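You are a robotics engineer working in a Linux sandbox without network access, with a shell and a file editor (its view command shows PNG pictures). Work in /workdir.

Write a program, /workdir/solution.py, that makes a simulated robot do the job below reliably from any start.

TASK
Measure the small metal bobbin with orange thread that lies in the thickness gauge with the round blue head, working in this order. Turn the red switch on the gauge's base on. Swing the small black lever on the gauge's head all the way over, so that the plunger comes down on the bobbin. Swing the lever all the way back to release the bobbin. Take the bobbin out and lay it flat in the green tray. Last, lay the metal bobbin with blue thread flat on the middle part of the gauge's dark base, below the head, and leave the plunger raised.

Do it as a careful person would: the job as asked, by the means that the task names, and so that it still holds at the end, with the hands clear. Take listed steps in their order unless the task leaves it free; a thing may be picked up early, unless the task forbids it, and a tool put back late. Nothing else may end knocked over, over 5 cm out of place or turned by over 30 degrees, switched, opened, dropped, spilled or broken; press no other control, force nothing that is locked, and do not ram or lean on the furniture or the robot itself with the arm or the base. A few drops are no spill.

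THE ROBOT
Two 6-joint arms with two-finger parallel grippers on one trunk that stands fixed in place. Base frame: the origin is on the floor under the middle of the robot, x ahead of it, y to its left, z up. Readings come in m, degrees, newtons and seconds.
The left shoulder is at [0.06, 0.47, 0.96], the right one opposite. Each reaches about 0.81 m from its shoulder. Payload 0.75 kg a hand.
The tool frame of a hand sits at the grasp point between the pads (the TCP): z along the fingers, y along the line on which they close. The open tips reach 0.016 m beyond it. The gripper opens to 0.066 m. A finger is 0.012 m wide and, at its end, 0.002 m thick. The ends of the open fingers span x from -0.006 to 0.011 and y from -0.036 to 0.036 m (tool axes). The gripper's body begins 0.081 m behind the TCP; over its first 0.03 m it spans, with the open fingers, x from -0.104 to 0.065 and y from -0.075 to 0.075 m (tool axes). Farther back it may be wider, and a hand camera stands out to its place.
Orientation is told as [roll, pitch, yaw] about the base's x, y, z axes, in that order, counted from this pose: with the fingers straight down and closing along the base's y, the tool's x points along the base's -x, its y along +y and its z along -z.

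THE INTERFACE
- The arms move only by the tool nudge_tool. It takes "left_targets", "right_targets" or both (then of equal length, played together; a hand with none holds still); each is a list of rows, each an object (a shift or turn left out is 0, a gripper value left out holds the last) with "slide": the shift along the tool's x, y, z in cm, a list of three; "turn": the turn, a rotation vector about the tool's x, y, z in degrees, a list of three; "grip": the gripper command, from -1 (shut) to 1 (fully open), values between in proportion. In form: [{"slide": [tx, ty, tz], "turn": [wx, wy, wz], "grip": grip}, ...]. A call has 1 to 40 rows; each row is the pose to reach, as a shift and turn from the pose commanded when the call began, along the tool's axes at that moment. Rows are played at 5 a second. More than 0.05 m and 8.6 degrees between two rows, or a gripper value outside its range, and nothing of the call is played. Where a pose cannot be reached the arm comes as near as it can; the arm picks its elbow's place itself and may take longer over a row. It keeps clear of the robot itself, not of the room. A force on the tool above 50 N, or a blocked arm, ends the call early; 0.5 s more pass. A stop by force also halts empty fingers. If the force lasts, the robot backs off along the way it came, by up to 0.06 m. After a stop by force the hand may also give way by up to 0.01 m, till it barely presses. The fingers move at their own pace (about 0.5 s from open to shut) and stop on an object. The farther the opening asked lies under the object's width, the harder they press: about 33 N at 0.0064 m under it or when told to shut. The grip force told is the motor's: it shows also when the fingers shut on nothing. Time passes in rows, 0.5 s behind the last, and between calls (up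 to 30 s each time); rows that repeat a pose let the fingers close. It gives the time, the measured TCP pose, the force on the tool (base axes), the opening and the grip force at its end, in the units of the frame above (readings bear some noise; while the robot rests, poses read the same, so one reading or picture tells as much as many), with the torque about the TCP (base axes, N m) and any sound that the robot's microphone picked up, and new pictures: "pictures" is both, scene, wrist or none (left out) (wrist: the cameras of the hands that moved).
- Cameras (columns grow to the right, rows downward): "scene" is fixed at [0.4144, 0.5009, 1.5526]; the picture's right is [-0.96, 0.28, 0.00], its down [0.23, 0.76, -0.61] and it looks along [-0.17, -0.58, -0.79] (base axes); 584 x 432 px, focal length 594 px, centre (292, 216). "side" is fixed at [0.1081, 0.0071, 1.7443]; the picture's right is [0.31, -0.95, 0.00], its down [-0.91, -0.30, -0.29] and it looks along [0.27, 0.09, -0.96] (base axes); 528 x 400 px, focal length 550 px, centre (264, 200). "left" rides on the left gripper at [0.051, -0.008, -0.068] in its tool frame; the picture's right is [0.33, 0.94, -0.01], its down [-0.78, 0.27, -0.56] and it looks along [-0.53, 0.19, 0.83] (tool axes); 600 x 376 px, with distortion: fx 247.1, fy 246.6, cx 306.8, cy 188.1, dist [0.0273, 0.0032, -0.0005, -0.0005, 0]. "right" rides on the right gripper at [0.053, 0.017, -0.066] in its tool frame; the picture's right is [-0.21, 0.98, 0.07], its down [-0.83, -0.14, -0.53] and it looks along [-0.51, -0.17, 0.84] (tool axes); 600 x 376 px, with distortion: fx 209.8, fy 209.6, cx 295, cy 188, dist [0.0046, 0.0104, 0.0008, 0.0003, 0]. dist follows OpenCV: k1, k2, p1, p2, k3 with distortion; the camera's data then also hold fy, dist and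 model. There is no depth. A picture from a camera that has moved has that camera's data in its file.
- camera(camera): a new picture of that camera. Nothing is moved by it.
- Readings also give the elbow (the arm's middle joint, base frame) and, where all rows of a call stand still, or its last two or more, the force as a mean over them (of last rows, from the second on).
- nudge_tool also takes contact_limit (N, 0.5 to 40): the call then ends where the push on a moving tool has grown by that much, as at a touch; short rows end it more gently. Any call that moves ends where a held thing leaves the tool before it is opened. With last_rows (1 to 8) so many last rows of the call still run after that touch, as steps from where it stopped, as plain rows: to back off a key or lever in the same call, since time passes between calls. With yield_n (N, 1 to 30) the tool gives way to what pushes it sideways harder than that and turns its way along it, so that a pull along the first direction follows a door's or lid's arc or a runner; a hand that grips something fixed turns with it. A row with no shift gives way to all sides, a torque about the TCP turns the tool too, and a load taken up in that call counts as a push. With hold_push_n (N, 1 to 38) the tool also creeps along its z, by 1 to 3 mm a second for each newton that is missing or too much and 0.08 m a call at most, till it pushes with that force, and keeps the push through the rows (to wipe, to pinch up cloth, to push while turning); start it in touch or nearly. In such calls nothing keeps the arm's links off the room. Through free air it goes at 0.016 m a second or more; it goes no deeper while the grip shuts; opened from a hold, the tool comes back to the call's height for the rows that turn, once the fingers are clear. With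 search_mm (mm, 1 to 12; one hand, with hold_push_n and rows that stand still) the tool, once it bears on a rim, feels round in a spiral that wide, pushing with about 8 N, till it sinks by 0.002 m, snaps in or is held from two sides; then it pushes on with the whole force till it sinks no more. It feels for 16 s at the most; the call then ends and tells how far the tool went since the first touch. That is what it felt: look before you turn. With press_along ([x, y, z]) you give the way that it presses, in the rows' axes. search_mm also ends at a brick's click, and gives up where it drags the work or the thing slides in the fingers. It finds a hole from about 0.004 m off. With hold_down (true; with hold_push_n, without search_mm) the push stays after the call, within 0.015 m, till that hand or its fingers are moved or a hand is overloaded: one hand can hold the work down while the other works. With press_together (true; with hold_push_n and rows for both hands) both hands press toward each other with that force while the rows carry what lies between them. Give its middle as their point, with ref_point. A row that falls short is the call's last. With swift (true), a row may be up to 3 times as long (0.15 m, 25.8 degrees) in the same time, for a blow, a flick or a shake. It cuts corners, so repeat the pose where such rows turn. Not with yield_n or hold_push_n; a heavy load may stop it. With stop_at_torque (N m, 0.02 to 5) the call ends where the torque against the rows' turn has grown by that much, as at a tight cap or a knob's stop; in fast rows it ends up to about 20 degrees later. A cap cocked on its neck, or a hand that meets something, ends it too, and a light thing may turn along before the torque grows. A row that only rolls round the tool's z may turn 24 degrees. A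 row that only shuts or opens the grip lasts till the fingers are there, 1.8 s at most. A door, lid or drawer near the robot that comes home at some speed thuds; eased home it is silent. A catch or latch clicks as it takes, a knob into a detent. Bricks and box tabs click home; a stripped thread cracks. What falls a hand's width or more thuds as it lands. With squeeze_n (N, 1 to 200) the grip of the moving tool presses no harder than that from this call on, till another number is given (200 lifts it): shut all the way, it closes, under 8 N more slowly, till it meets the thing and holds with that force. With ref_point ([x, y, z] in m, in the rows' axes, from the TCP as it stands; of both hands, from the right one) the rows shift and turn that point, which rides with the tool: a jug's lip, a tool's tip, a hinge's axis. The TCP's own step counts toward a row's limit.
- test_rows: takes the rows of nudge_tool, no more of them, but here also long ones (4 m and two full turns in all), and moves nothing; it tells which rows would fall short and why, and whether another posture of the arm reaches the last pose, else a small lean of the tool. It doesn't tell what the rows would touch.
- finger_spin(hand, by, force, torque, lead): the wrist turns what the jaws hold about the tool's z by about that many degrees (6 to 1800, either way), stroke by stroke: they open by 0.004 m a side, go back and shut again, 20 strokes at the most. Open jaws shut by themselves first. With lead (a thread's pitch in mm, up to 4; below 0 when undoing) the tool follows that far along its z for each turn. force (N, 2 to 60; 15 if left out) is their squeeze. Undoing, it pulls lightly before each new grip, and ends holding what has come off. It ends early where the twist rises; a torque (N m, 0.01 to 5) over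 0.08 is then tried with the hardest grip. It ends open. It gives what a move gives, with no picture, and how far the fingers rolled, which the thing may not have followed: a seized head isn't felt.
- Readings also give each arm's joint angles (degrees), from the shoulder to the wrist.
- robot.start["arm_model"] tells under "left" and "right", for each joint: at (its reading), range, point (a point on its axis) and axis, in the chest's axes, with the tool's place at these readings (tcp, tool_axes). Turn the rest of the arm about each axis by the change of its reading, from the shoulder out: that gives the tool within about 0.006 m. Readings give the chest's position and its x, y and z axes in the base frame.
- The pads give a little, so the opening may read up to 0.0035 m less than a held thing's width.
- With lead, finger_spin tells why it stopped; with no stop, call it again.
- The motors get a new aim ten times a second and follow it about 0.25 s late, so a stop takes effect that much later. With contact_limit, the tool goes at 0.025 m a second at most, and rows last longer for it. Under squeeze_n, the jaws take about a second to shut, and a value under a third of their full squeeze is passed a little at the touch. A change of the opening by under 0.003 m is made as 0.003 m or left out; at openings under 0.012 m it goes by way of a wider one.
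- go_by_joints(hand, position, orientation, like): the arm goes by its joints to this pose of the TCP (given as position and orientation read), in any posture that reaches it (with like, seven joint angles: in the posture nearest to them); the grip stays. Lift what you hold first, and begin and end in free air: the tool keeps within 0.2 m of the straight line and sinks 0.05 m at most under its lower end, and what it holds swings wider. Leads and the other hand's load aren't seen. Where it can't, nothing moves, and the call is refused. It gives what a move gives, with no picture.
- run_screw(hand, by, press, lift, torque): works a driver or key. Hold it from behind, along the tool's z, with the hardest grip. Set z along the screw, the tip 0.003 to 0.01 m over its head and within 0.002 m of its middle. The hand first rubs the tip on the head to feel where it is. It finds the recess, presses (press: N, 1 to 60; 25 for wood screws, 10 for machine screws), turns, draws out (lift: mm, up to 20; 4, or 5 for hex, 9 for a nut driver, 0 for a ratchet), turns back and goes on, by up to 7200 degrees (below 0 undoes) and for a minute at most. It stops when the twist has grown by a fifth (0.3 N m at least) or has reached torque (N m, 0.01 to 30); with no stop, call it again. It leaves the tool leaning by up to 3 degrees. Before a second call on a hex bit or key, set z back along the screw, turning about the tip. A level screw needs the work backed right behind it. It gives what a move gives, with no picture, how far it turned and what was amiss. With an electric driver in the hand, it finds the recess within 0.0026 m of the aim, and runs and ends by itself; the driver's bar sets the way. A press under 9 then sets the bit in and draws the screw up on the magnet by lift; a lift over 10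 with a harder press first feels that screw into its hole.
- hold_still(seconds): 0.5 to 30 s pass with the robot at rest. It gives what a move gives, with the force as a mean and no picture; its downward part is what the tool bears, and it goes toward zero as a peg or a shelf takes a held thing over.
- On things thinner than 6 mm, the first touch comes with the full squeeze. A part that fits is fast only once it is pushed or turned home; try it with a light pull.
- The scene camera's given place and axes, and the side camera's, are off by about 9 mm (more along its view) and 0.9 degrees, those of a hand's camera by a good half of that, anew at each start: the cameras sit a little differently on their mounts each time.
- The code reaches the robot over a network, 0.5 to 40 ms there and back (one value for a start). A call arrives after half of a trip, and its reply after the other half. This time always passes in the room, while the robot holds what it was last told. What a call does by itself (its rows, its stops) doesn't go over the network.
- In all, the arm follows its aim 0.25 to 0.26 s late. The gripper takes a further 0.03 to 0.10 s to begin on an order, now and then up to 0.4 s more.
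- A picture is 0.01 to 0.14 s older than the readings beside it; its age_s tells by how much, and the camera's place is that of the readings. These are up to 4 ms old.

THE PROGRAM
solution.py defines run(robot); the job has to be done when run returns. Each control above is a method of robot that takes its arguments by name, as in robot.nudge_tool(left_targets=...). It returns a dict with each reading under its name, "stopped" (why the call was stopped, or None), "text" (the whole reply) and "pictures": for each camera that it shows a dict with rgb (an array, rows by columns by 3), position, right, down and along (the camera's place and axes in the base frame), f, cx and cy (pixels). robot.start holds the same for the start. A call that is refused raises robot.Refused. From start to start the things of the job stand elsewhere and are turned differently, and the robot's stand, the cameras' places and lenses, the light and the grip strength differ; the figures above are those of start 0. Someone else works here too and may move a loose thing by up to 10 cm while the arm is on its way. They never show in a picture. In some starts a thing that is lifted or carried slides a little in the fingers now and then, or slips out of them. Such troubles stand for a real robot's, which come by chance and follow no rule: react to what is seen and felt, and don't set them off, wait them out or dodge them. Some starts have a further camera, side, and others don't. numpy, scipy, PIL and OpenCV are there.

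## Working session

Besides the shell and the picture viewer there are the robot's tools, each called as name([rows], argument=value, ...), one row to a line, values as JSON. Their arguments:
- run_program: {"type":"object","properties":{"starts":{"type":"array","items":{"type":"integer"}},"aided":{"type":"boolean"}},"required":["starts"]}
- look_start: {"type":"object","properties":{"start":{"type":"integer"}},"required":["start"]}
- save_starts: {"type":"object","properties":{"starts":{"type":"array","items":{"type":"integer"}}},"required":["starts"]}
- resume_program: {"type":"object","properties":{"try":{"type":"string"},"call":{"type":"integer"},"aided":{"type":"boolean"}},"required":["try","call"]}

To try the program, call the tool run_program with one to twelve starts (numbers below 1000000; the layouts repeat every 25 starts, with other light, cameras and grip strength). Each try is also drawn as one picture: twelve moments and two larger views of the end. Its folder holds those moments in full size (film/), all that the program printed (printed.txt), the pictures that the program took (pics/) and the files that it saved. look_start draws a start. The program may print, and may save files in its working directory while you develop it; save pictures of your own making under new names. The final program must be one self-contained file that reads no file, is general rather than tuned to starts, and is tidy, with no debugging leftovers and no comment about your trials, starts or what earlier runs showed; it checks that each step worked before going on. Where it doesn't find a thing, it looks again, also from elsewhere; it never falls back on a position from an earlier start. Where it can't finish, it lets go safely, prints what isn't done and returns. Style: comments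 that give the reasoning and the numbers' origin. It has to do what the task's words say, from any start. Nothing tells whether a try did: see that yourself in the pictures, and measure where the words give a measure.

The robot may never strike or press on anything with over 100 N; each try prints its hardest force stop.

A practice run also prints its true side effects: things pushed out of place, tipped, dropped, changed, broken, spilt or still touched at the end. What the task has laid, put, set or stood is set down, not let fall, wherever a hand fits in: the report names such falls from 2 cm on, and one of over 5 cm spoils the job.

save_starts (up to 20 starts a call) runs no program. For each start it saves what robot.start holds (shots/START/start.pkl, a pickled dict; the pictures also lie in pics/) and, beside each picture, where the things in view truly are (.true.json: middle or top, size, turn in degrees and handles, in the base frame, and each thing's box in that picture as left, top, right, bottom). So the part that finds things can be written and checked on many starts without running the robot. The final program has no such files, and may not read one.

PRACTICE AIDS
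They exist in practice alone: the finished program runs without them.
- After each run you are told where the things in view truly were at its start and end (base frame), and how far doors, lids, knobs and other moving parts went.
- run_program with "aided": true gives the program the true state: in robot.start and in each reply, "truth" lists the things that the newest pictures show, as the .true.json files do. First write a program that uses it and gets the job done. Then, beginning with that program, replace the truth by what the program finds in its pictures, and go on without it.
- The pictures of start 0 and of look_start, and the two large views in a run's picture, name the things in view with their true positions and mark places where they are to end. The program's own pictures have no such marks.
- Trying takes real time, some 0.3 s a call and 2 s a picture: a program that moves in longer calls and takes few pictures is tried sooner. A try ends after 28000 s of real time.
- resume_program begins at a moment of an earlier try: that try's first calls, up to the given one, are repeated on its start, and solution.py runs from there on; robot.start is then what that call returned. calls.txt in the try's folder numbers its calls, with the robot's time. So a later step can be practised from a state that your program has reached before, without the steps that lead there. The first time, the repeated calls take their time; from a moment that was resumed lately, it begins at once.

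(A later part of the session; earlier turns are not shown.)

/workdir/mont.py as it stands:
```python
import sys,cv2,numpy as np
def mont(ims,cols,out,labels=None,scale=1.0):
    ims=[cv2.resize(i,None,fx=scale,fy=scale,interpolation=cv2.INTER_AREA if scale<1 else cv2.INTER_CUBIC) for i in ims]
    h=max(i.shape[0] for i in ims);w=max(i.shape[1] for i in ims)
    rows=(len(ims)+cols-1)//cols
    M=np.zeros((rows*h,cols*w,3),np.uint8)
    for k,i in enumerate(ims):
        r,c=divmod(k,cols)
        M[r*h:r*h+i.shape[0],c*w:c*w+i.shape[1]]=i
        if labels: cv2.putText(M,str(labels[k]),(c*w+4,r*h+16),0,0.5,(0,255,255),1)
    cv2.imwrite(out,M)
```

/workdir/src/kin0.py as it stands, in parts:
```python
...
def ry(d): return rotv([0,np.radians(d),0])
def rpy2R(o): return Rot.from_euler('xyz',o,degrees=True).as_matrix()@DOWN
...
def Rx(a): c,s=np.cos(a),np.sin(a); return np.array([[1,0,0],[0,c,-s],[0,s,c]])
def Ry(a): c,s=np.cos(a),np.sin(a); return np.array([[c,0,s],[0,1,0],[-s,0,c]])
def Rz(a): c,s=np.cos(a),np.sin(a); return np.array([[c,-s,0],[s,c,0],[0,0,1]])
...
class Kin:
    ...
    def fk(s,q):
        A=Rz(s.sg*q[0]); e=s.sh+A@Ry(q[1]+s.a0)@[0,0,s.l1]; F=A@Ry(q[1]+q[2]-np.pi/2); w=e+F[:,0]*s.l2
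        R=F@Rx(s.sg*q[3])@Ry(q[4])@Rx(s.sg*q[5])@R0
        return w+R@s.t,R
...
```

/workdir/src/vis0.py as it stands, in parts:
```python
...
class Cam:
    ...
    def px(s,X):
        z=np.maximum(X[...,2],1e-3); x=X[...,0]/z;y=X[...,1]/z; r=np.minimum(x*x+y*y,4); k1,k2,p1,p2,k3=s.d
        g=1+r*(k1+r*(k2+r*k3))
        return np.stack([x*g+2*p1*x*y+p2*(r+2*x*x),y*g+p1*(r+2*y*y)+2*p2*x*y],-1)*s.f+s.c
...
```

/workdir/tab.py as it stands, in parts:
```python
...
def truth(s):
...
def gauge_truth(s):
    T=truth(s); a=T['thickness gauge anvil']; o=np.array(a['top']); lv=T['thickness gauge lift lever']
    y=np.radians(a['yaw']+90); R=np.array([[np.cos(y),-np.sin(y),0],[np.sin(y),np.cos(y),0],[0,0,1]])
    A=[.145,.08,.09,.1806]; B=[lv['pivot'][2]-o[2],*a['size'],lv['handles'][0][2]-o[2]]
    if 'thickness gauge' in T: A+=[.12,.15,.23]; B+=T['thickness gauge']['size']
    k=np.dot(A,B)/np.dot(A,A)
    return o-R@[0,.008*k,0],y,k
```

View /workdir/pics/m1.jpg

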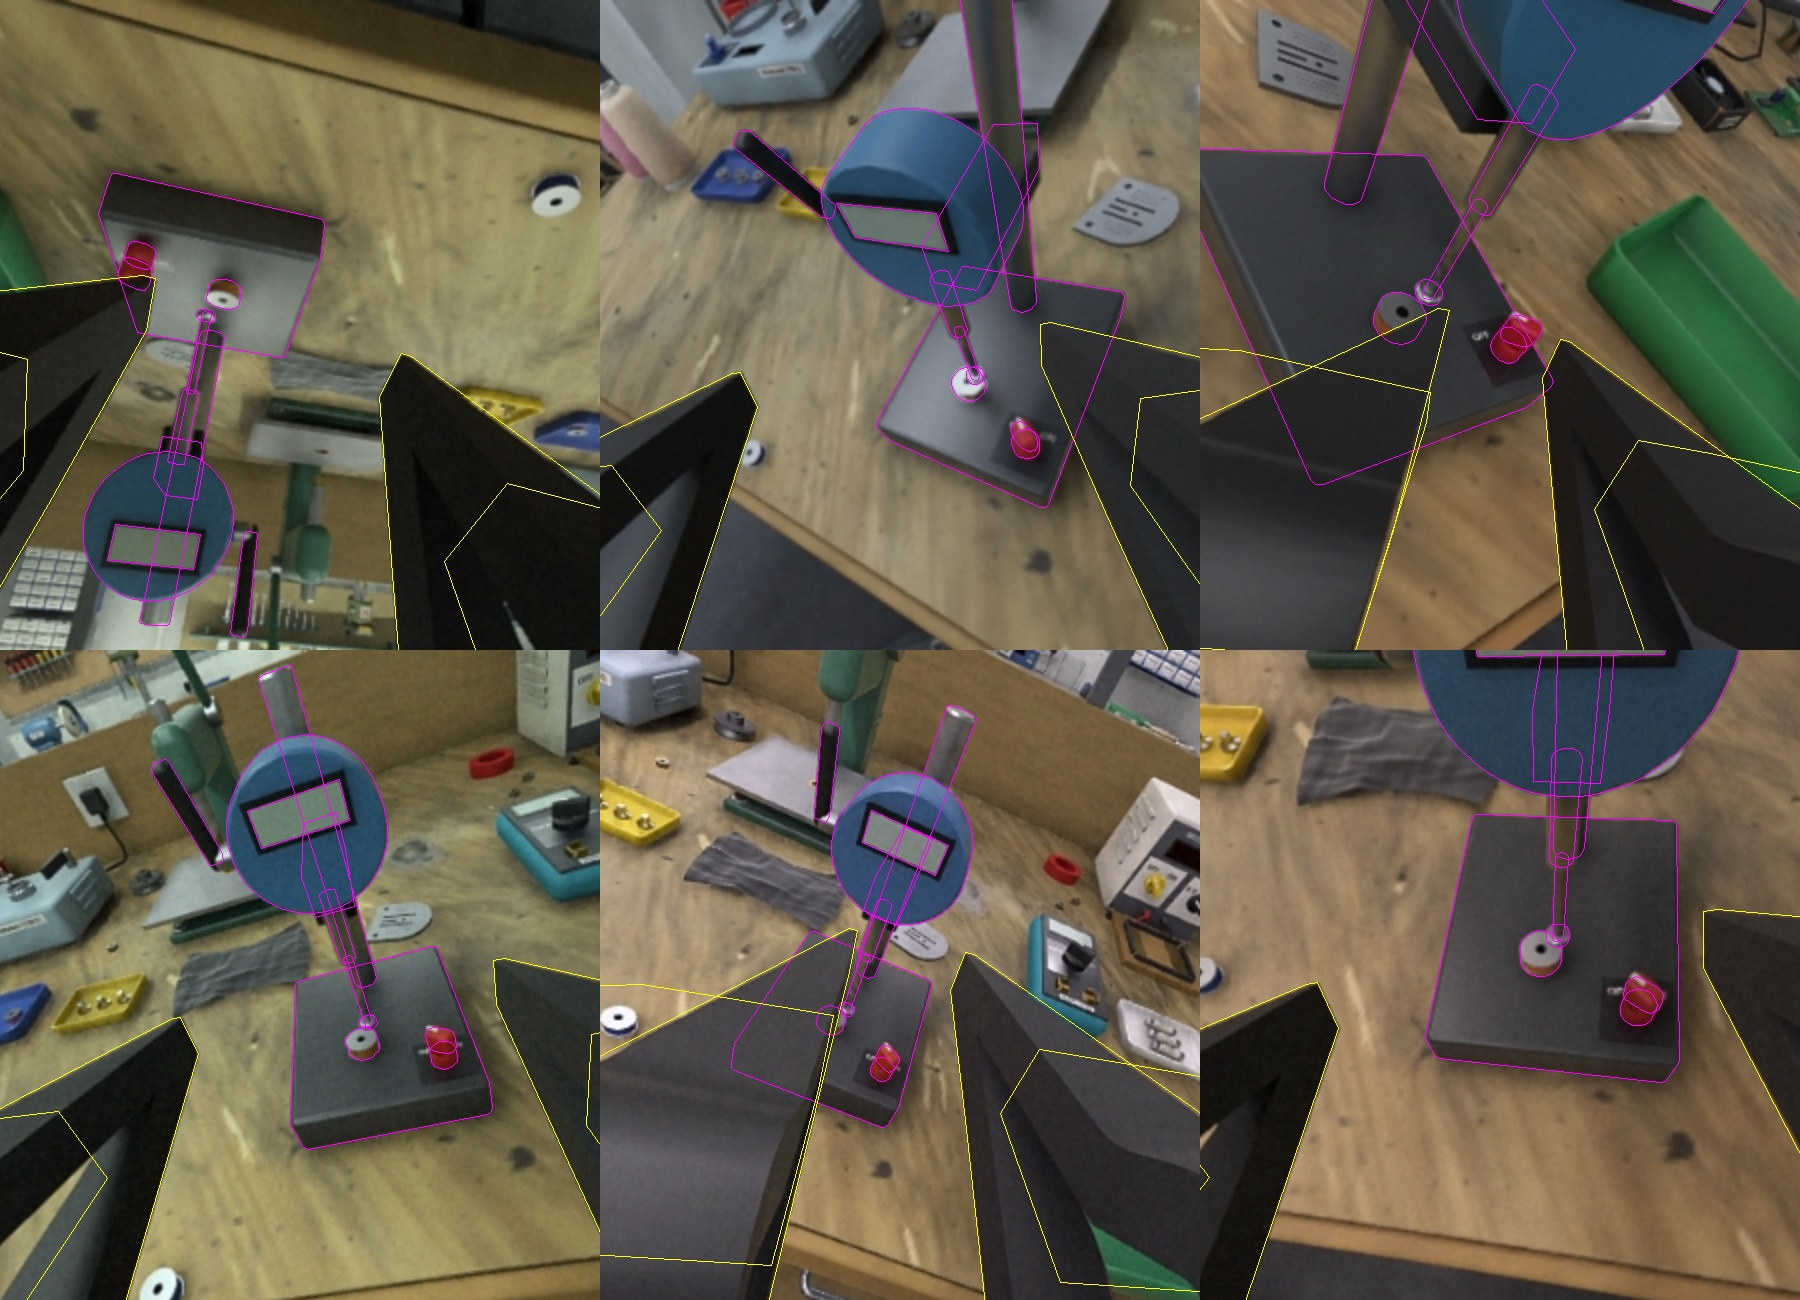

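```bash
cd /workdir; cat > an4.py <<'E'
import sys; sys.path.insert(0,'src')
from kin0 import *
np.set_printoptions(precision=2,suppress=True,linewidth=200)
D=pickle.load(open('poseerr.pkl','rb'))
st=pickle.load(open('shots/0/start.pkl','rb')); K={h:Kin(st,h) for h in('left','right')}
def chain(s,q):
    A=Rz(s.sg*q[0]); e=s.sh+A@Ry(q[1]+s.a0)@[0,0,s.l1]; F=A@Ry(q[1]+q[2]-np.pi/2); w=e+F[:,0]*s.l2
    F2=F@Rx(s.sg*q[3]); p,R=s.fk(q)
    ax=np.array([[0,0,s.sg],A[:,1],A[:,1],s.sg*F[:,0],F2[:,1],s.sg*R[:,2]]); pt=np.array([s.sh,s.sh,e,w,w,w])
    ms=[(1,0.8,s.sh+.7*(e-s.sh)),(2,0.85,e+.62*(w-e)),(5,0.85,w+R@[-.017,0,.1])]
    tau=np.array([sum(np.cross(c-pt[j],[0,0,-9.81*m])@ax[j] for l,m,c in ms if l>=j) for j in range(6)])
    return np.vstack([np.cross(ax,p-pt).T*1000*np.pi/180,ax.T]),tau,R
for key in sorted(set((w['s'],w['h']) for w,e in D)):
    L=[(w,e) for w,e in D if (w['s'],w['h'])==key]; print(key)
    for name in('off','off+tau','off+tau+world','all'):
        A=[];b=[];Ws=[]
        for w,e in L:
            J,tau,R=chain(K[w['h']],w['q']); a=[J]; sd=[3]*6
            if 'tau' in name or name=='all': a.append((J*tau)[:,1:5]); sd+=[1]*4
            if 'world' in name or name=='all': a.append(np.c_[np.eye(6)[:,:3],np.r_[(w['p']+R@w['pm']-w['o'])*10,0,0,0]]); sd+=[5]*3+[.5]
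            if name=='all': a.append(np.block([[R,0*R],[0*R,R]])); sd+=[5]*3+[.3]*3
            A.append(np.hstack(a)); b.append(e); Ws.append(np.linalg.inv(np.linalg.inv(w['H'])+np.diag([.3,.3,.3,.05,.05,.05])**2))
        H=sum(a.T@W@a for a,W in zip(A,Ws))+np.diag(1/np.array(sd,float)**2); x=np.linalg.solve(H,sum(a.T@W@y for a,W,y in zip(A,Ws,b)))
        r=np.array(b)-np.array(A)@x; print('  ',name,np.sqrt((r**2).mean(0)),x)
E
python3 an4.py
```

```text
(0, 'left')
   off [0.93 0.42 0.72 0.16 0.14 0.19] [-0.16 -0.42  0.2   1.53 -0.31  0.58]
   off+tau [0.8  0.49 0.57 0.12 0.15 0.23] [-0.18 -0.46 -0.17  1.85 -0.49  0.61 -0.    0.13 -0.78 -0.4 ]
   off+tau+world [0.41 0.33 0.22 0.06 0.07 0.14] [-0.62  0.38 -1.41  1.84 -0.44  0.21 -0.04  0.24 -0.87 -0.26 -2.91  1.21 -2.74  1.03]
   all [0.24 0.18 0.23 0.04 0.05 0.09] [-0.51 -0.22 -0.24  1.39 -0.43  0.37 -0.    0.04 -0.01  0.12 -3.42  0.14 -0.94  0.43  0.4  -0.07  1.08  0.13  0.09 -0.  ]
(0, 'right')
   off [0.83 0.58 0.54 0.17 0.21 0.15] [-0.21 -0.08  0.09  0.62  0.04 -2.2 ]
   off+tau [0.84 0.57 0.49 0.16 0.2  0.13] [-0.21 -0.19 -0.04  0.66  0.01 -2.21  0.01  0.04 -0.14 -0.01]
   off+tau+world [0.67 0.42 0.35 0.13 0.16 0.09] [-0.15  0.06 -0.27  0.64 -0.01 -2.21  0.01  0.04 -0.24 -0.06  0.62 -1.31 -0.82  0.45]
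   all [0.53 0.32 0.19 0.09 0.12 0.09] [-0.14  0.    0.29  0.63 -0.   -2.18  0.01 -0.11 -0.24 -0.12  0.19 -1.61 -0.55  0.16  0.7  -0.14  0.06  0.01 -0.07 -0.02]
(6, 'left')
   off [0.64 1.15 0.87 0.1  0.17 0.35] [-0.47 -0.44  0.26  2.04 -0.39  0.92]
   off+tau [0.62 1.11 0.9  0.12 0.18 0.36] [-0.47 -0.5   0.65  2.03 -0.38  0.9   0.01 -0.1   0.06  0.16]
   off+tau+world [0.53 0.41 0.39 0.07 0.1  0.13] [-0.31  0.15 -0.5   2.21 -0.44  0.68 -0.02  0.01 -0.41  0.27  0.5   4.06 -1.58  0.52]
   all [0.3  0.34 0.36 0.1  0.08 0.11] [-0.33  0.01  0.12  2.07 -0.48  0.7  -0.02 -0.09 -0.2   0.21 -0.57  3.5  -0.76 -0.01  0.9  -0.07  0.67  0.03 -0.1  -0.01]
(6, 'right')
   off [1.05 0.72 0.86 0.16 0.27 0.33] [-0.63  0.22  0.26  1.24  0.16 -1.7 ]
   off+tau [0.92 0.69 0.71 0.11 0.19 0.25] [-0.58 -0.04  2.9   1.25  0.22 -1.46  0.03 -0.59 -0.46 -0.25]
   off+tau+world [0.67 0.53 0.61 0.07 0.12 0.09] [-1.02  0.39  1.58  1.38  0.08 -1.75  0.   -0.37 -0.6  -0.11 -3.86  1.93 -1.    0.29]
   all [0.53 0.39 0.51 0.11 0.13 0.1 ] [-1.09  0.31  1.38  1.6   0.18 -1.98 -0.   -0.32 -0.69 -0.36 -4.57  2.41 -2.3   0.06  0.53 -0.76 -0.21  0.16  0.03 -0.02]
(10, 'left')
   off [1.17 1.1  1.2  0.12 0.28 0.41] [ 0.08 -0.01 -0.07 -0.14  0.04  4.19]
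   off+tau [1.11 1.04 1.2  0.12 0.3  0.4 ] [ 0.09 -0.27 -0.08 -0.22  0.05  4.2   0.03 -0.    0.3   0.09]
   off+tau+world [0.52 0.34 0.68 0.12 0.19 0.09] [ 0.52 -0.14 -0.11 -0.22  0.1   4.26  0.01 -0.02  0.13 -0.03  0.33  5.08 -3.2   0.75]
   all [0.24 0.26 0.33 0.08 0.1  0.07] [ 0.48  0.12 -0.26 -0.21  0.07  4.19 -0.01 -0.03 -0.01 -0.07 -1.47  4.69 -2.35  0.22  1.03 -0.15  0.08 -0.02 -0.13 -0.04]
(22, 'right')
   off [2.74 3.15 1.18 0.26 0.29 0.62] [-1.   -1.3   1.36  1.99 -2.21  0.34]
   off+tau [2.45 3.16 0.74 0.29 0.3  0.65] [-0.99 -2.2   1.19  2.02 -2.29  0.36  0.21  0.07 -0.04  0.25]
   off+tau+world [0.61 0.53 0.5  0.15 0.16 0.18] [-0.37 -0.27  0.25  2.11 -2.09  0.32  0.   -0.   -0.55 -0.14 -6.04 -5.05 -3.51  1.22]
   all [0.5  0.33 0.37 0.09 0.11 0.11] [-0.28  0.25  0.32  2.01 -2.22  0.45 -0.06 -0.08 -0.56 -0.17 -9.42 -4.95 -0.43  0.05  0.73  0.12  0.16 -0.18  0.26  0.  ]
```

```bash
cd /workdir; cat > an5.py <<'E'
import sys; sys.path.insert(0,'src')
from vis0 import *
from mont import *
def box(lo,hi): return np.array([[x,y,z] for x in(lo[0],hi[0]) for y in(lo[1],hi[1]) for z in(lo[2],hi[2])],float)
def hull(U): return cv2.convexHull(np.clip(U,-3e3,3e3).astype('f'),returnPoints=False)[:,0]
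ims=[]
for s,cam,h in [(4,'scene','left'),(10,'scene','left'),(0,'scene','left'),(2,'scene','left'),(16,'scene','left'),(23,'scene','left'),(12,'scene','right'),(22,'scene','right')]:
    st=pickle.load(open(f'shots/{s}/start.pkl','rb')); v=Cam(st['pictures'][cam]); R=rpy2R(st[h+'_orientation']); p=np.array(st[h+'_position']); c=Cam(st['pictures'][h])
    P=[box([-20,-52,-112],[27,52,-81]),box([-21,-21,-12],[21,21,12])@ry(25).T+[-80,0,-101],box([-25,-30,-200],[30,30,-112])]
    for sg in(1,-1): P.append(np.array([[x,sg*(33+y),15-t] for t in(0,62,96) for x in(8+.21*t,-2-.356*min(t,62)) for y in(.098*t,2+.43*min(t,62))]))
    W=[x/1000@R.T+p for x in P]+[box([-12,-12,-24],[12,12,0])/1000@c.R.T+c.p]
    u=v.px((p+R@[-.02,0,-.09]-v.p)@v.R); sc=1400*((p+R@[0,0,-.09]-v.p)@v.R[:,2])/v.f[0]
    A=np.array([[sc,0,220-sc*u[0]],[0,sc,220-sc*u[1]]]); im=cv2.warpAffine((255*(v.rgb[...,::-1]/255)**.55).astype(np.uint8),A,(440,440),flags=cv2.INTER_CUBIC)
    for X in W:
        U=v.px((X-v.p)@v.R)@A[:,:2].T+A[:,2]; cv2.polylines(im,[np.round(U[hull(U)]).astype(np.int32)],True,(0,255,255),1)
    ims.append(im)
for s in [1,5,13,15]:
    st=pickle.load(open(f'shots/{s}/start.pkl','rb')); v=Cam(st['pictures']['scene']); im=(255*(v.rgb[...,::-1]/255)**.55).astype(np.uint8).copy()
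    for x,col in((.15,(0,255,255)),(.2,(255,0,255))):
        X=np.array([[x,.3,.833],[x,-.6,.833],[-.1,-.6,.833]]); cv2.polylines(im,[np.round(v.px((X-v.p)@v.R)).astype(np.int32)],False,col,1)
    ims.append(im[:,144:] if s!=5 else im[:,:440])
mont(ims,4,'pics/m1.jpg')
E
python3 an5.py
```

```text
(no output)
```

View /workdir/pics/m1.jpg

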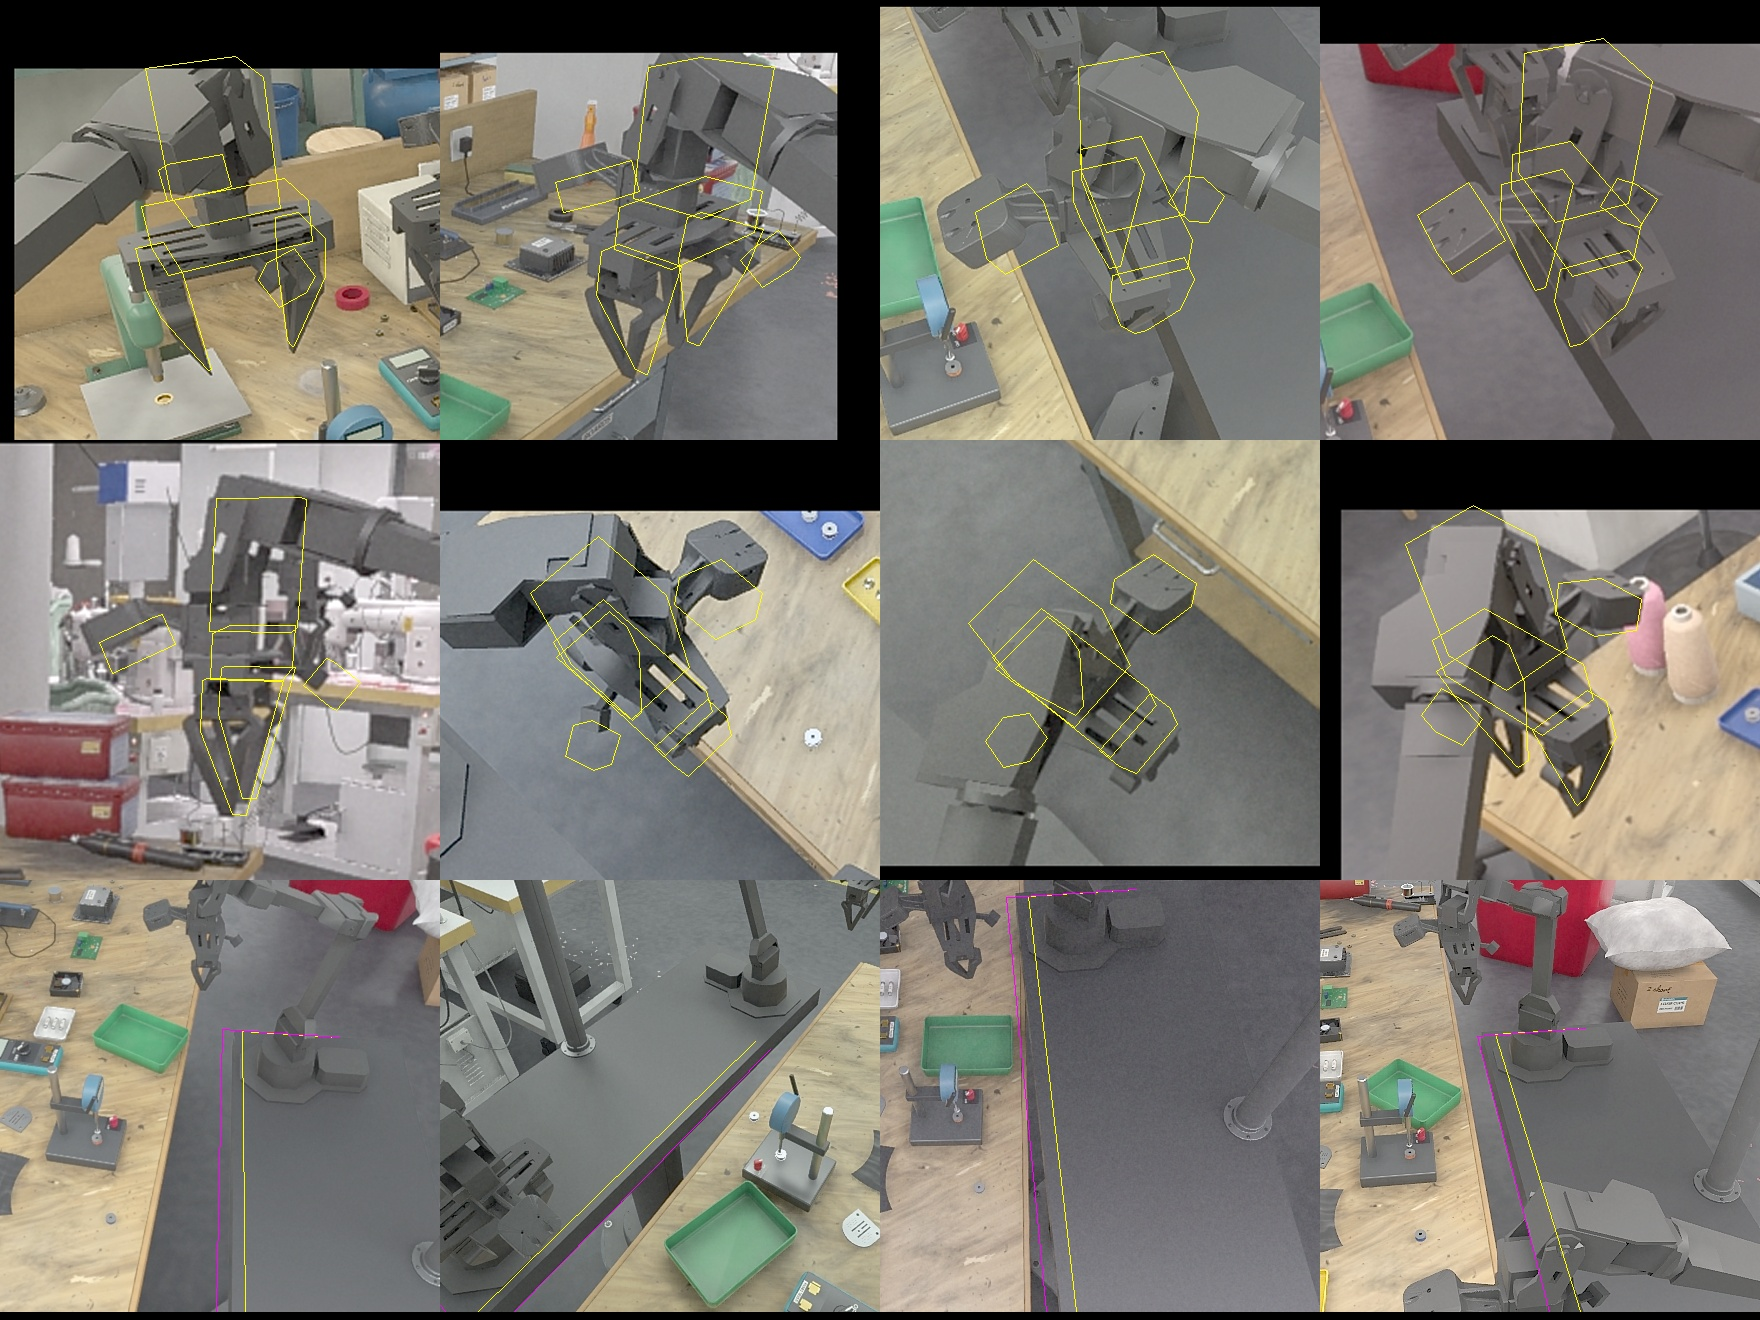

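```bash
cd /workdir; mkdir -p old; mv an*.py cal_*.py geo.py he.pkl poseerr.pkl src/kin0.py src/vis0.py old/
cat > src/a_shapes.py <<'E'
"""Measure a bobbin in the thickness gauge, put it in the tray and load the next one.

The arms lie millimetres and degrees from where they are read, while the parts are only a
centimetre across. So the program keeps one Kalman filter over the places of the things and the
errors of the arms and cameras, and feeds it with the outlines of the things in each picture.
Every step picks the arm and hand attitude with the most room, looks from close by, acts, and
looks again to see that it worked.

Lengths are in metres and angles in radians; shapes are written in millimetres.
"""
import itertools

import cv2
import numpy as np
from scipy.spatial import ConvexHull
from scipy.spatial.transform import Rotation

MM = 1e-3
DEG = np.pi / 180
UP = np.array([0.0, 0.0, 1.0])
FINGERS_DOWN = np.diag([-1.0, 1.0, -1.0])  # the tool's axes at roll = pitch = yaw = 0


class Setback(Exception):
    """An attempt did not go as planned; the step may look again and start over."""


# ---------------------------------------------------------------------------------- geometry

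def rot_x(angle):
    c, s = np.cos(angle), np.sin(angle)
    return np.array([[1, 0, 0], [0, c, -s], [0, s, c]])


def rot_y(angle):
    c, s = np.cos(angle), np.sin(angle)
    return np.array([[c, 0, s], [0, 1, 0], [-s, 0, c]])


def rot_z(angle):
    c, s = np.cos(angle), np.sin(angle)
    return np.array([[c, -s, 0], [s, c, 0], [0, 0, 1]])


def rotation(vector):
    return cv2.Rodrigues(np.array(vector, float))[0]


def rotation_vector(matrix):
    return Rotation.from_matrix(matrix).as_rotvec()


def length(vector):
    return float(np.linalg.norm(vector))


def attitude(heading, tilt, roll=np.pi):
    """Tool axes for fingers that lean from straight down by `tilt` and point toward `heading`.

    Rolled by half a turn, the hand has its camera on top, looking down on the work.
    """
    return rot_z(heading) @ rot_y(-tilt) @ FINGERS_DOWN @ rot_z(roll)


def backed_off(pose, back, up=0.0):
    """The pose (place, axes) drawn back along the fingers and raised."""
    place, axes = pose
    return place - back * axes[:, 2] + up * UP, axes


def box(low, high, radius=0.0):
    """Corner points of a box, its edges rounded by `radius`."""
    signs = np.array(list(itertools.product((-1, 1), repeat=3)))
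    corners = np.where(signs < 0, np.add(low, radius), np.subtract(high, radius))
    if not radius:
        return corners
    fan = np.array(list(itertools.product((0.0, 1.0), repeat=3))[1:])
    fan /= np.linalg.norm(fan, axis=1, keepdims=True)
    return (corners[:, None] + radius * signs[:, None] * fan).reshape(-1, 3)


def rings(x, y, radius, *heights, sides=24):
    """Level circles round (x, y): one height makes a disc, two make a cylinder."""
    turn = np.linspace(0, 2 * np.pi, sides, endpoint=False)
    circle = np.c_[x + radius * np.cos(turn), y + radius * np.sin(turn)]
    return np.vstack([np.c_[circle, np.full(sides, height)] for height in heights])


def box_skin(low, high, spacing):
    """A grid of points over the faces of a box."""
    ticks = [np.linspace(a, b, int(np.ceil((b - a) / spacing)) + 1) for a, b in zip(low, high)]
    grid = np.array(list(itertools.product(*ticks)))
    return grid[np.any((grid == low) | (grid == high), axis=1)]


# ------------------------------------------------------------------------------------ shapes

class Part:
    """A convex piece of a thing.

    cue: weights on log(red, green, blue) whose sum is higher inside its outline than outside;
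         ratios of colours hold up under any brightness. A part with no cue is not looked for.
    painted_on: for a flat mark, the name of the part that carries it.
    true_above: the outline is the real one only above this z (mm).
    """

    def __init__(self, name, points, cue=None, painted_on=None, true_above=-np.inf):
        self.name = name
        self.points = np.asarray(points, float) * MM
        self.cue = cue
        self.painted_on = painted_on
        self.true_above = true_above * MM
        self.planes = None
        if painted_on is None:
            self.planes = np.unique(ConvexHull(self.points).equations.round(6), axis=0)


GREY, BLUE, RED, GREEN = (-1.3, 0, 1), (-1, 0, 1), (1, -1, 0), (-1, 1.2, -0.2)
LIGHT, DARK, ANY_CHANGE = (0.3, 0.4, 0.2), (-0.4, -0.4, -0.2), (0, 0, 0)

# The shapes were measured by fitting outlines to hand-camera pictures. All things scale with the
# workplace, by a size factor near 1 that the filter estimates. The gauge's frame has its origin
# on top of the base under the plunger, x toward the column, y toward the lever and z up.
BENCH_LEVEL = -30 * MM
HEAD_CENTRE = np.array([0, 0, 145.3]) * MM
GAUGE = [
    Part("base", box((-50, -60, -30), (100, 60, 0), 3.5), GREY),
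    Part("head", rings(0, 145.3, 35.9, -11.7, 11.6, sides=40)[:, [2, 0, 1]], BLUE),
    Part("bezel", box((-15, -23, 146), (-11, 23, 168.5))),
    Part("display", box((-15, -20.2, 149.1), (-15, 20.2, 165.4)), LIGHT, painted_on="bezel"),
    Part("column", rings(75.3, 0, 8.9, 0, 200, sides=16), (-0.7, 0, 0.5)),
    Part("bracket", box((8, -11, 94), (90, 11, 122))),
    Part("stem", rings(0, 0, 4.5, 70, 112, sides=8)),
    Part("plunger", rings(0, 0, 2.7, 20, 70, sides=8)),
    Part("shoe", rings(0, 0, 5.5, 19.8, 23, sides=12)),
    Part("collar", rings(-25, -40, 7.7, 0, 7.8, sides=16), RED),
]

# The switch is a blade on the collar; its white mark points at OFF or, a quarter turn clockwise,
# at ON. Angles count from the gauge's x.
SWITCH_PIVOT = np.array([-25, -40, 0]) * MM
SWITCH_OFF, SWITCH_ON = 60 * DEG, -30 * DEG
SWITCH = [
    Part("blade", box((-8.4, -4.6, 7), (8.4, 4.6, 24), 3), RED, true_above=10),
    Part("mark", box((1, -1, 24.3), (8, 1, 24.3)), (-0.5, 1, 0), painted_on="blade"),
]

# The lever turns about the gauge's y: level and pointing to the front it lets the plunger down.
LEVER_PIVOT = np.array([0, 46.2, 145]) * MM
LEVER_LENGTH, LEVER_THICKNESS = 49.5 * MM, 6.4 * MM
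LEVER_OVER, LEVER_BACK = 0.0, 70 * DEG
LEVER = [Part("lever", box((-49.5, -3.6, -3.2), (0, 3.6, 3.2), 1.5), DARK)]

# The tray's frame is on the bench under its middle. Its outline is that of a solid block, but a
# hand or a line of sight meets only its walls and floor.
TRAY_FLOOR, TRAY_HEIGHT = 4 * MM, 40 * MM
TRAY_INSIDE = np.array([64.5, 94.5]) * MM
TRAY_OUTLINE = [Part("tray", np.vstack([rings(x, y, 10, 0, 40) for x in (-60, 60)
                                        for y in (-90, 90)]), GREEN, painted_on="tray")]
TRAY = [Part("tray", box(low, high)) for low, high in [
    ((-70, -100, 0), (70, 100, 4)),
    ((-70, -100, 0), (-64, 100, 40)), ((64, -100, 0), (70, 100, 40)),
    ((-70, -100, 0), (70, -94, 40)), ((-70, 94, 0), (70, 100, 40))]]

# A bobbin's frame is at its middle, z along its bore. The flange mirrors the lamps and may look
# anything from white to dark grey; the bore is always darker.
BOBBIN_RADIUS, BOBBIN_HEIGHT = 10.3 * MM, 9.2 * MM


def bobbin_parts(name):
    return [Part(name, rings(0, 0, 10.3, -4.6, 4.6, sides=16)),
            Part("flange", rings(0, 0, 10.3, 4.6), ANY_CHANGE, painted_on=name),
            Part("bore", rings(0, 0, 2.9, 4.6), DARK, painted_on=name)]


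# All hand poses in this program are those of the middle between the fingers' ends, which lies
# here in the tool's frame. A finger's end is an edge 10 mm long.
TIP = np.array([3, 0, 15]) * MM
TIP_HALF_WIDTH = 5 * MM


def finger_section(opening, side, back):
    """Corners (mm from the tip) of a finger's cross-section `back` mm behind its end.

    The fingers are wedges up to 62 mm from the end, and toe in, so that they pinch with the ends.
    """
    taper = min(back, 62)
    return np.array([[x, side * (opening / MM / 2 + y), -back]
                     for x in (4.9 + 0.207 * taper, -4.9 - 0.356 * taper)
                     for y in (-0.08 + 0.098 * taper, 1.98 + 0.428 * taper)])


def finger_parts(opening):
    """The fingers as their own camera sees them: wedges, and a bulge from 36 mm back."""
    parts = []
    for side in (1, -1):
        end, neck, root = (finger_section(opening, side, back) for back in (0, 36, 62))
        parts.append(Part(f"finger {side}", np.vstack([end, root]), DARK, true_above=-33))
        parts.append(Part("bulge", np.vstack([neck + (2, 0, 0), root + (12, 0, 0)])))
    return parts


def finger_skin(opening):
    """Points on both fingers, densest near the ends, where they pass the plunger."""
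    points = []
    for side in (1, -1):
        for back in (0, 3, 6, 9, 12, 15, 19, 23, 28, 34, 41, 50, 62, 78):
            a, b, c, d = finger_section(opening, side, back)
            points += [a, b, c, d, (a + b) / 2, (c + d) / 2, (a + c) / 2, (b + d) / 2]
    return np.array(points) * MM


# The rest of the hand, after the data sheet and pictures: finger rail, wrist, and the housing
# that stands out on the side away from the hand camera.
HAND_SKIN = np.vstack([
    box_skin((-28, -75, -105), (32, 75, -81), 14),
    box_skin((-32, -32, -220), (45, 32, -105), 24),
    box_skin((-60, -12, -140), (-32, 12, -112), 15),
    box_skin((-21, -21, -20), (21, 21, 12), 14) @ rot_y(25 * DEG).T + (-80, 0, -103),
]) * MM - TIP
CAMERA_SKIN = box_skin((-11, -11, -24), (11, 11, 0), 8) * MM  # in the camera's axes

# The robot's own deck and the two shoulder mounts on it, in the base frame, with 15 mm to spare.
ROBOT = [Part("deck", box((-300, -615, 775), (185, 615, 848)))] + [
    Part("mount", rings(60, y, 90, 833, 990, sides=8)) for y in (-470, 470)]
E
cat > src/b_vision.py <<'E'


# --------------------------------------------------------------------------------- the filter

class Belief:
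    """Mean and covariance of all unknowns, in named groups."""

    def __init__(self):
        self.mean = np.zeros(0)
        self.cov = np.zeros((0, 0))
        self.index = {}

    def __getitem__(self, name):
        return self.mean[self.index[name]]

    def reset(self, name, mean, spread):
        """Start a group afresh; `spread` holds standard deviations or a whole covariance."""
        if name not in self.index:
            self.index[name] = len(self.mean) + np.arange(len(spread))
            self.mean = np.pad(self.mean, (0, len(spread)))
            self.cov = np.pad(self.cov, (0, len(spread)))
        at = self.index[name]
        self.mean[at] = mean
        self.cov[at, :] = self.cov[:, at] = 0
        self.cov[np.ix_(at, at)] = spread if np.ndim(spread) == 2 else np.diag(np.square(spread))

    def loosen(self, name, spread, keep=1.0):
        """Let a group drift by `spread`, keeping that share of its value."""
        at = self.index[name]
        self.mean[at] *= keep
        self.cov[at, :] *= keep
        self.cov[:, at] *= keep
        self.cov[at, at] += np.square(spread)

    def save(self):
        return self.mean.copy(), self.cov.copy(), dict(self.index)

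    def restore(self, saved):
        self.mean, self.cov, self.index = saved[0].copy(), saved[1].copy(), dict(saved[2])


# ----------------------------------------------------------------------------------- pictures

def camera_pose(picture):
    axes = np.array([picture["right"], picture["down"], picture["along"]], float).T
    return np.array(picture["position"], float), Rotation.from_matrix(axes).as_matrix()


def sample(image, pixels):
    """The image's values at a two-dimensional array of (column, row) places."""
    pixels = pixels.astype(np.float32)
    return cv2.remap(image, pixels[..., 0], pixels[..., 1], cv2.INTER_LINEAR,
                     borderMode=cv2.BORDER_REPLICATE)


def cue_step(difference, cues):
    """How well differences of log colour (inside less outside) bear out the points' cues."""
    return np.where(cues.any(axis=-1), (difference * cues).sum(axis=-1),
                    np.linalg.norm(difference, axis=-1))


def peaks(image, spacing, least, count):
    """(column, row) of the highest local maxima of an image."""
    top = cv2.dilate(image, np.ones((2 * spacing + 1,) * 2, np.uint8))
    rows, columns = np.nonzero((image >= top) & (image > least))
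    order = np.argsort(-image[rows, columns])[:count]
    return np.c_[columns[order], rows[order]]


class View:
    """One picture with its lens. A fixed camera's pose is the given one plus an unknown error."""

    def __init__(self, belief, name, picture):
        self.belief = belief
        self.name = name
        self.unknowns = [f"{name} camera"]
        self.given_pose = camera_pose(picture)
        self.fingers = []
        self.rgb = np.asarray(picture["rgb"], np.float32)
        self.log = np.log(self.rgb + 15)  # the offset keeps the grain of dark pixels small
        self.focal = np.array([picture["f"], picture.get("fy", picture["f"])])
        self.centre = np.array([picture["cx"], picture["cy"]]) - 0.5
        self.distortion = np.array(picture.get("dist", np.zeros(5)), float)
        self.blurs = {}

    def pose(self):
        place, axes = self.given_pose
        error = self.belief[f"{self.name} camera"]
        return place + axes @ error[:3], axes @ rotation(error[3:])

    def lens(self, flat):
        """Pixels of directions (x / z, y / z), by OpenCV's model."""
        x, y = flat[..., 0], flat[..., 1]
        k1, k2, p1, p2, k3 = self.distortion
        r2 = np.minimum(x * x + y * y, 4)  # the polynomial holds only within the picture
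        gain = 1 + r2 * (k1 + r2 * (k2 + r2 * k3))
        bent = np.stack([x * gain + 2 * p1 * x * y + p2 * (r2 + 2 * x * x),
                         y * gain + p1 * (r2 + 2 * y * y) + 2 * p2 * x * y], axis=-1)
        return bent * self.focal + self.centre

    def project(self, points):
        place, axes = self.pose()
        local = (points - place) @ axes
        return self.lens(np.clip(local[..., :2] / np.maximum(local[..., 2:], MM), -20, 20))

    def on_level(self, pixel, height):
        """Where a pixel's line of sight meets a level plane; None if it does not, nearby."""
        flat = (pixel - self.centre) / self.focal
        for _ in range(6):
            flat = flat + 0.8 * (pixel - self.lens(flat)) / self.focal
        place, axes = self.pose()
        ray = axes @ np.append(flat, 1)
        depth = (height - place[2]) / (ray[2] + 1e-9)
        return place + depth * ray if 0.03 < depth < 2.5 else None

    def shows(self, pixels, border=4):
        limit = np.array(self.rgb.shape[1::-1]) - 1 - border
        return np.all((pixels > border) & (pixels < limit), axis=-1)

    def blurred(self, width):
        if width not in self.blurs:
            self.blurs[width] = cv2.GaussianBlur(self.log, (0, 0), width / 2)
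        return self.blurs[width]

    def contrast(self, pixels, outline, width):
        """For each trial placing of an outline, how much of it lies on the right kind of edge."""
        image, across = self.blurred(width), width * outline.normals
        difference = sample(image, pixels - across) - sample(image, pixels + across)
        return np.clip(cue_step(difference, outline.cues), -0.5, 0.5).mean(axis=1)

    def edges(self, outline, reach):
        """How far along its normal each outline point's edge lies, and whether there is one.

        The colour cue chooses among the edges in reach; the steepest change places it finely.
        """
        offsets = np.arange(-reach - 3, reach + 3.1, 0.5)
        lines = outline.pixels[:, None] + offsets[:, None] * outline.normals[:, None]
        along = (outline.normals[:, ::-1] * (1, -1))[:, None]
        colours = sum(sample(self.rgb, lines + shift * along) for shift in (-1, 0, 1)) / 3
        slope = cv2.blur(np.linalg.norm(np.gradient(colours, axis=1), axis=2), (3, 1))
        logs = np.log(colours + 15)
        difference = (logs[:, :-10] + logs[:, 2:-8] - logs[:, 8:-2] - logs[:, 10:]) / 2
        step = cue_step(difference, outline.cues[:, None])
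        offsets, before, here, after = offsets[5:-5], slope[:, 4:-6], slope[:, 5:-5], slope[:, 6:-4]
        merit = (here >= after) * (here > before) * (step > 0.2) * step * np.sqrt(here)
        merit = merit * np.exp(-0.7 * (offsets / reach) ** 2)
        best = np.arange(len(merit)), merit.argmax(axis=1)
        curve = np.minimum(before[best] - 2 * here[best] + after[best], -1e-6)
        fine = np.clip(0.25 * (before[best] - after[best]) / curve, -0.5, 0.5)
        return offsets[best[1]] + fine, merit[best] > 0


class HandView(View):
    """A hand camera's picture: its pose follows from the joints, and the fingers are in it."""

    def __init__(self, arm, picture):
        super().__init__(arm.belief, arm.name, picture)
        self.arm = arm
        self.unknowns = arm.unknowns
        self.joints = arm.joints_of_camera(self.given_pose)
        self.fingers = finger_parts(arm.opening)

    def hand_pose(self):
        return self.arm.true_pose(self.joints)

    def pose(self):
        place, axes = self.hand_pose()
        offset, turn = self.arm.camera_mount()
        return place + axes @ offset, axes @ turn


class Outline:
    """The visible points on a thing's outline: in its own frame and in the picture."""

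    def __init__(self, pieces):
        self.points, self.pixels, self.normals, self.cues, self.parts = (
            np.concatenate(column) for column in zip(*pieces))

    def __len__(self):
        return len(self.points)


class Solids:
    """Convex parts placed in the base frame, for distances and lines of sight."""

    def __init__(self, placed_parts):
        self.names, planes = [], []
        for part, (origin, axes, size) in placed_parts:
            if part.planes is not None:
                normals = part.planes[:, :3] @ axes.T
                planes.append(np.c_[normals, size * part.planes[:, 3] - normals @ origin])
                self.names.append(part.name)
        self.names = np.array(self.names)
        self.starts = np.cumsum([0] + [len(group) for group in planes[:-1]])
        self.planes = np.vstack(planes).astype(np.float32)

    def above_planes(self, points):
        return self.planes[:, :3] @ points.T.astype(np.float32) + self.planes[:, 3:]

    def distances(self, points):
        """Solids by points: the height over the farthest face, never more than the distance."""
        return np.maximum.reduceat(self.above_planes(points), self.starts)

    def hide(self, eye, points, margin, but=()):
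        """Which points lie behind a solid grown by `margin`, as seen from the eye."""
        near, far = self.above_planes(eye[None]) - margin, self.above_planes(points) - margin
        crossing = near / np.where(near == far, -1e-9, near - far)
        enters = np.maximum.reduceat(np.where(far < near, crossing, 0), self.starts)
        leaves = np.minimum.reduceat(np.where(far < near, 1, crossing), self.starts)
        blocked = np.maximum(enters, 0) < np.minimum(leaves, 1)
        return blocked[~np.isin(self.names, but)].any(axis=0)


def silhouette(view, part, frame):
    """Points every few pixels round a convex part's outline, with their outward normals."""
    origin, axes, size = frame
    eye, eye_axes = view.pose()
    local = (origin + size * part.points @ axes.T - eye) @ eye_axes
    ahead = local[:, 2] > 15 * MM
    if ahead.sum() < 3:
        return np.zeros((0, 3)), np.zeros((0, 2))
    corners, depth = part.points[ahead], local[ahead, 2]
    flat = local[ahead, :2] / depth[:, None] * view.focal
    first = cv2.convexHull(flat.astype(np.float32), returnPoints=False)[:, 0]
    second = np.roll(first, -1)
    sides = flat[second] - flat[first]
    spans = np.linalg.norm(sides, axis=1) + 1e-9
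    ends = np.cumsum(spans)
    stations = np.linspace(0, ends[-1], max(10, int(ends[-1] / 2.5)), endpoint=False)
    side = np.searchsorted(ends, stations, side="right")
    share = 1 - (ends[side] - stations) / spans[side]
    a, b = first[side], second[side]
    share = share * depth[a] / (share * depth[a] + (1 - share) * depth[b])  # undo the perspective
    points = corners[a] + share[:, None] * (corners[b] - corners[a])
    normals = (sides / spans[:, None])[side, ::-1] * (1, -1)
    real = points[:, 2] > part.true_above
    return points[real], normals[real]


# ---------------------------------------------------------------------------------- the scene

class Scene:
    """What is known of the things, and how a picture adds to it."""

    def __init__(self):
        self.belief = Belief()
        self.random = np.random.default_rng(0)
        self.parts = {"gauge": GAUGE, "switch": SWITCH, "lever": LEVER, "tray": TRAY + TRAY_OUTLINE,
                      "orange": bobbin_parts("orange"), "blue": bobbin_parts("blue")}
        self.located = set()
        self.rests_at = {}  # for each bobbin the level of what it lies on, in the gauge's frame
        self.belief.reset("switch", SWITCH_OFF, [5 * DEG])
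        self.belief.reset("lever", LEVER_BACK, [5 * DEG])

    @property
    def size(self):
        return self.belief["gauge"][4]

    @property
    def heading(self):
        return self.belief["gauge"][3]

    def from_gauge(self, point):
        return self.belief["gauge"][:3] + self.size * rot_z(self.heading) @ point

    def height(self, level):
        return self.belief["gauge"][2] + self.size * level

    def frame(self, thing, view=None):
        """(origin, axes, size) of a thing in the base frame."""
        if thing == "fingers":
            return *view.hand_pose(), 1.0
        state, axes = self.belief[thing], rot_z(self.heading)
        if thing == "gauge":
            origin = state[:3]
        elif thing == "switch":
            origin, axes = self.from_gauge(SWITCH_PIVOT), axes @ rot_z(state[0])
        elif thing == "lever":
            origin, axes = self.from_gauge(LEVER_PIVOT), axes @ rot_y(state[0])
        elif thing == "tray":
            origin, axes = np.append(state[:2], self.height(BENCH_LEVEL)), rot_z(state[2])
        else:
            origin = np.append(state[:2], self.height(self.rests_at[thing] + BOBBIN_HEIGHT / 2))
        return origin, axes, self.size

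    def within(self, thing, points):
        """Points of the base frame in a thing's own frame, at size 1."""
        origin, axes, size = self.frame(thing)
        return (points - origin) @ axes / size

    def placed_parts(self, things, view=None):
        placed = []
        for thing in sorted(things):
            frame = self.frame(thing, view)
            parts = view.fingers if thing == "fingers" else self.parts[thing]
            placed += [(part, frame) for part in parts]
        return placed

    def sight_blockers(self, view):
        return Solids(self.placed_parts(self.located | ({"fingers"} if view.fingers else set()),
                                        view))

    def pixels(self, view, thing, points):
        origin, axes, size = self.frame(thing, view)
        return view.project(origin + size * points @ axes.T)

    def outline(self, view, thing):
        """Where the picture should show the thing's edges; None if too little of it is in view."""
        eye = view.pose()[0]
        blockers = None if thing == "fingers" else self.sight_blockers(view)
        pieces = []
        for part, (origin, axes, size) in self.placed_parts([thing], view):
            if part.cue is None:
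                continue
            points, normals = silhouette(view, part, (origin, axes, size))
            placed = origin + size * points @ axes.T
            pixels = view.project(placed)
            keep = np.flatnonzero(view.shows(pixels))
            keep = keep[::len(keep) // 100 + 1]
            if len(keep) and blockers:
                two_pixels = min(2 * length(placed[keep[0]] - eye) / view.focal[0], 2.5 * MM)
                own = [part.name, part.painted_on or part.name]
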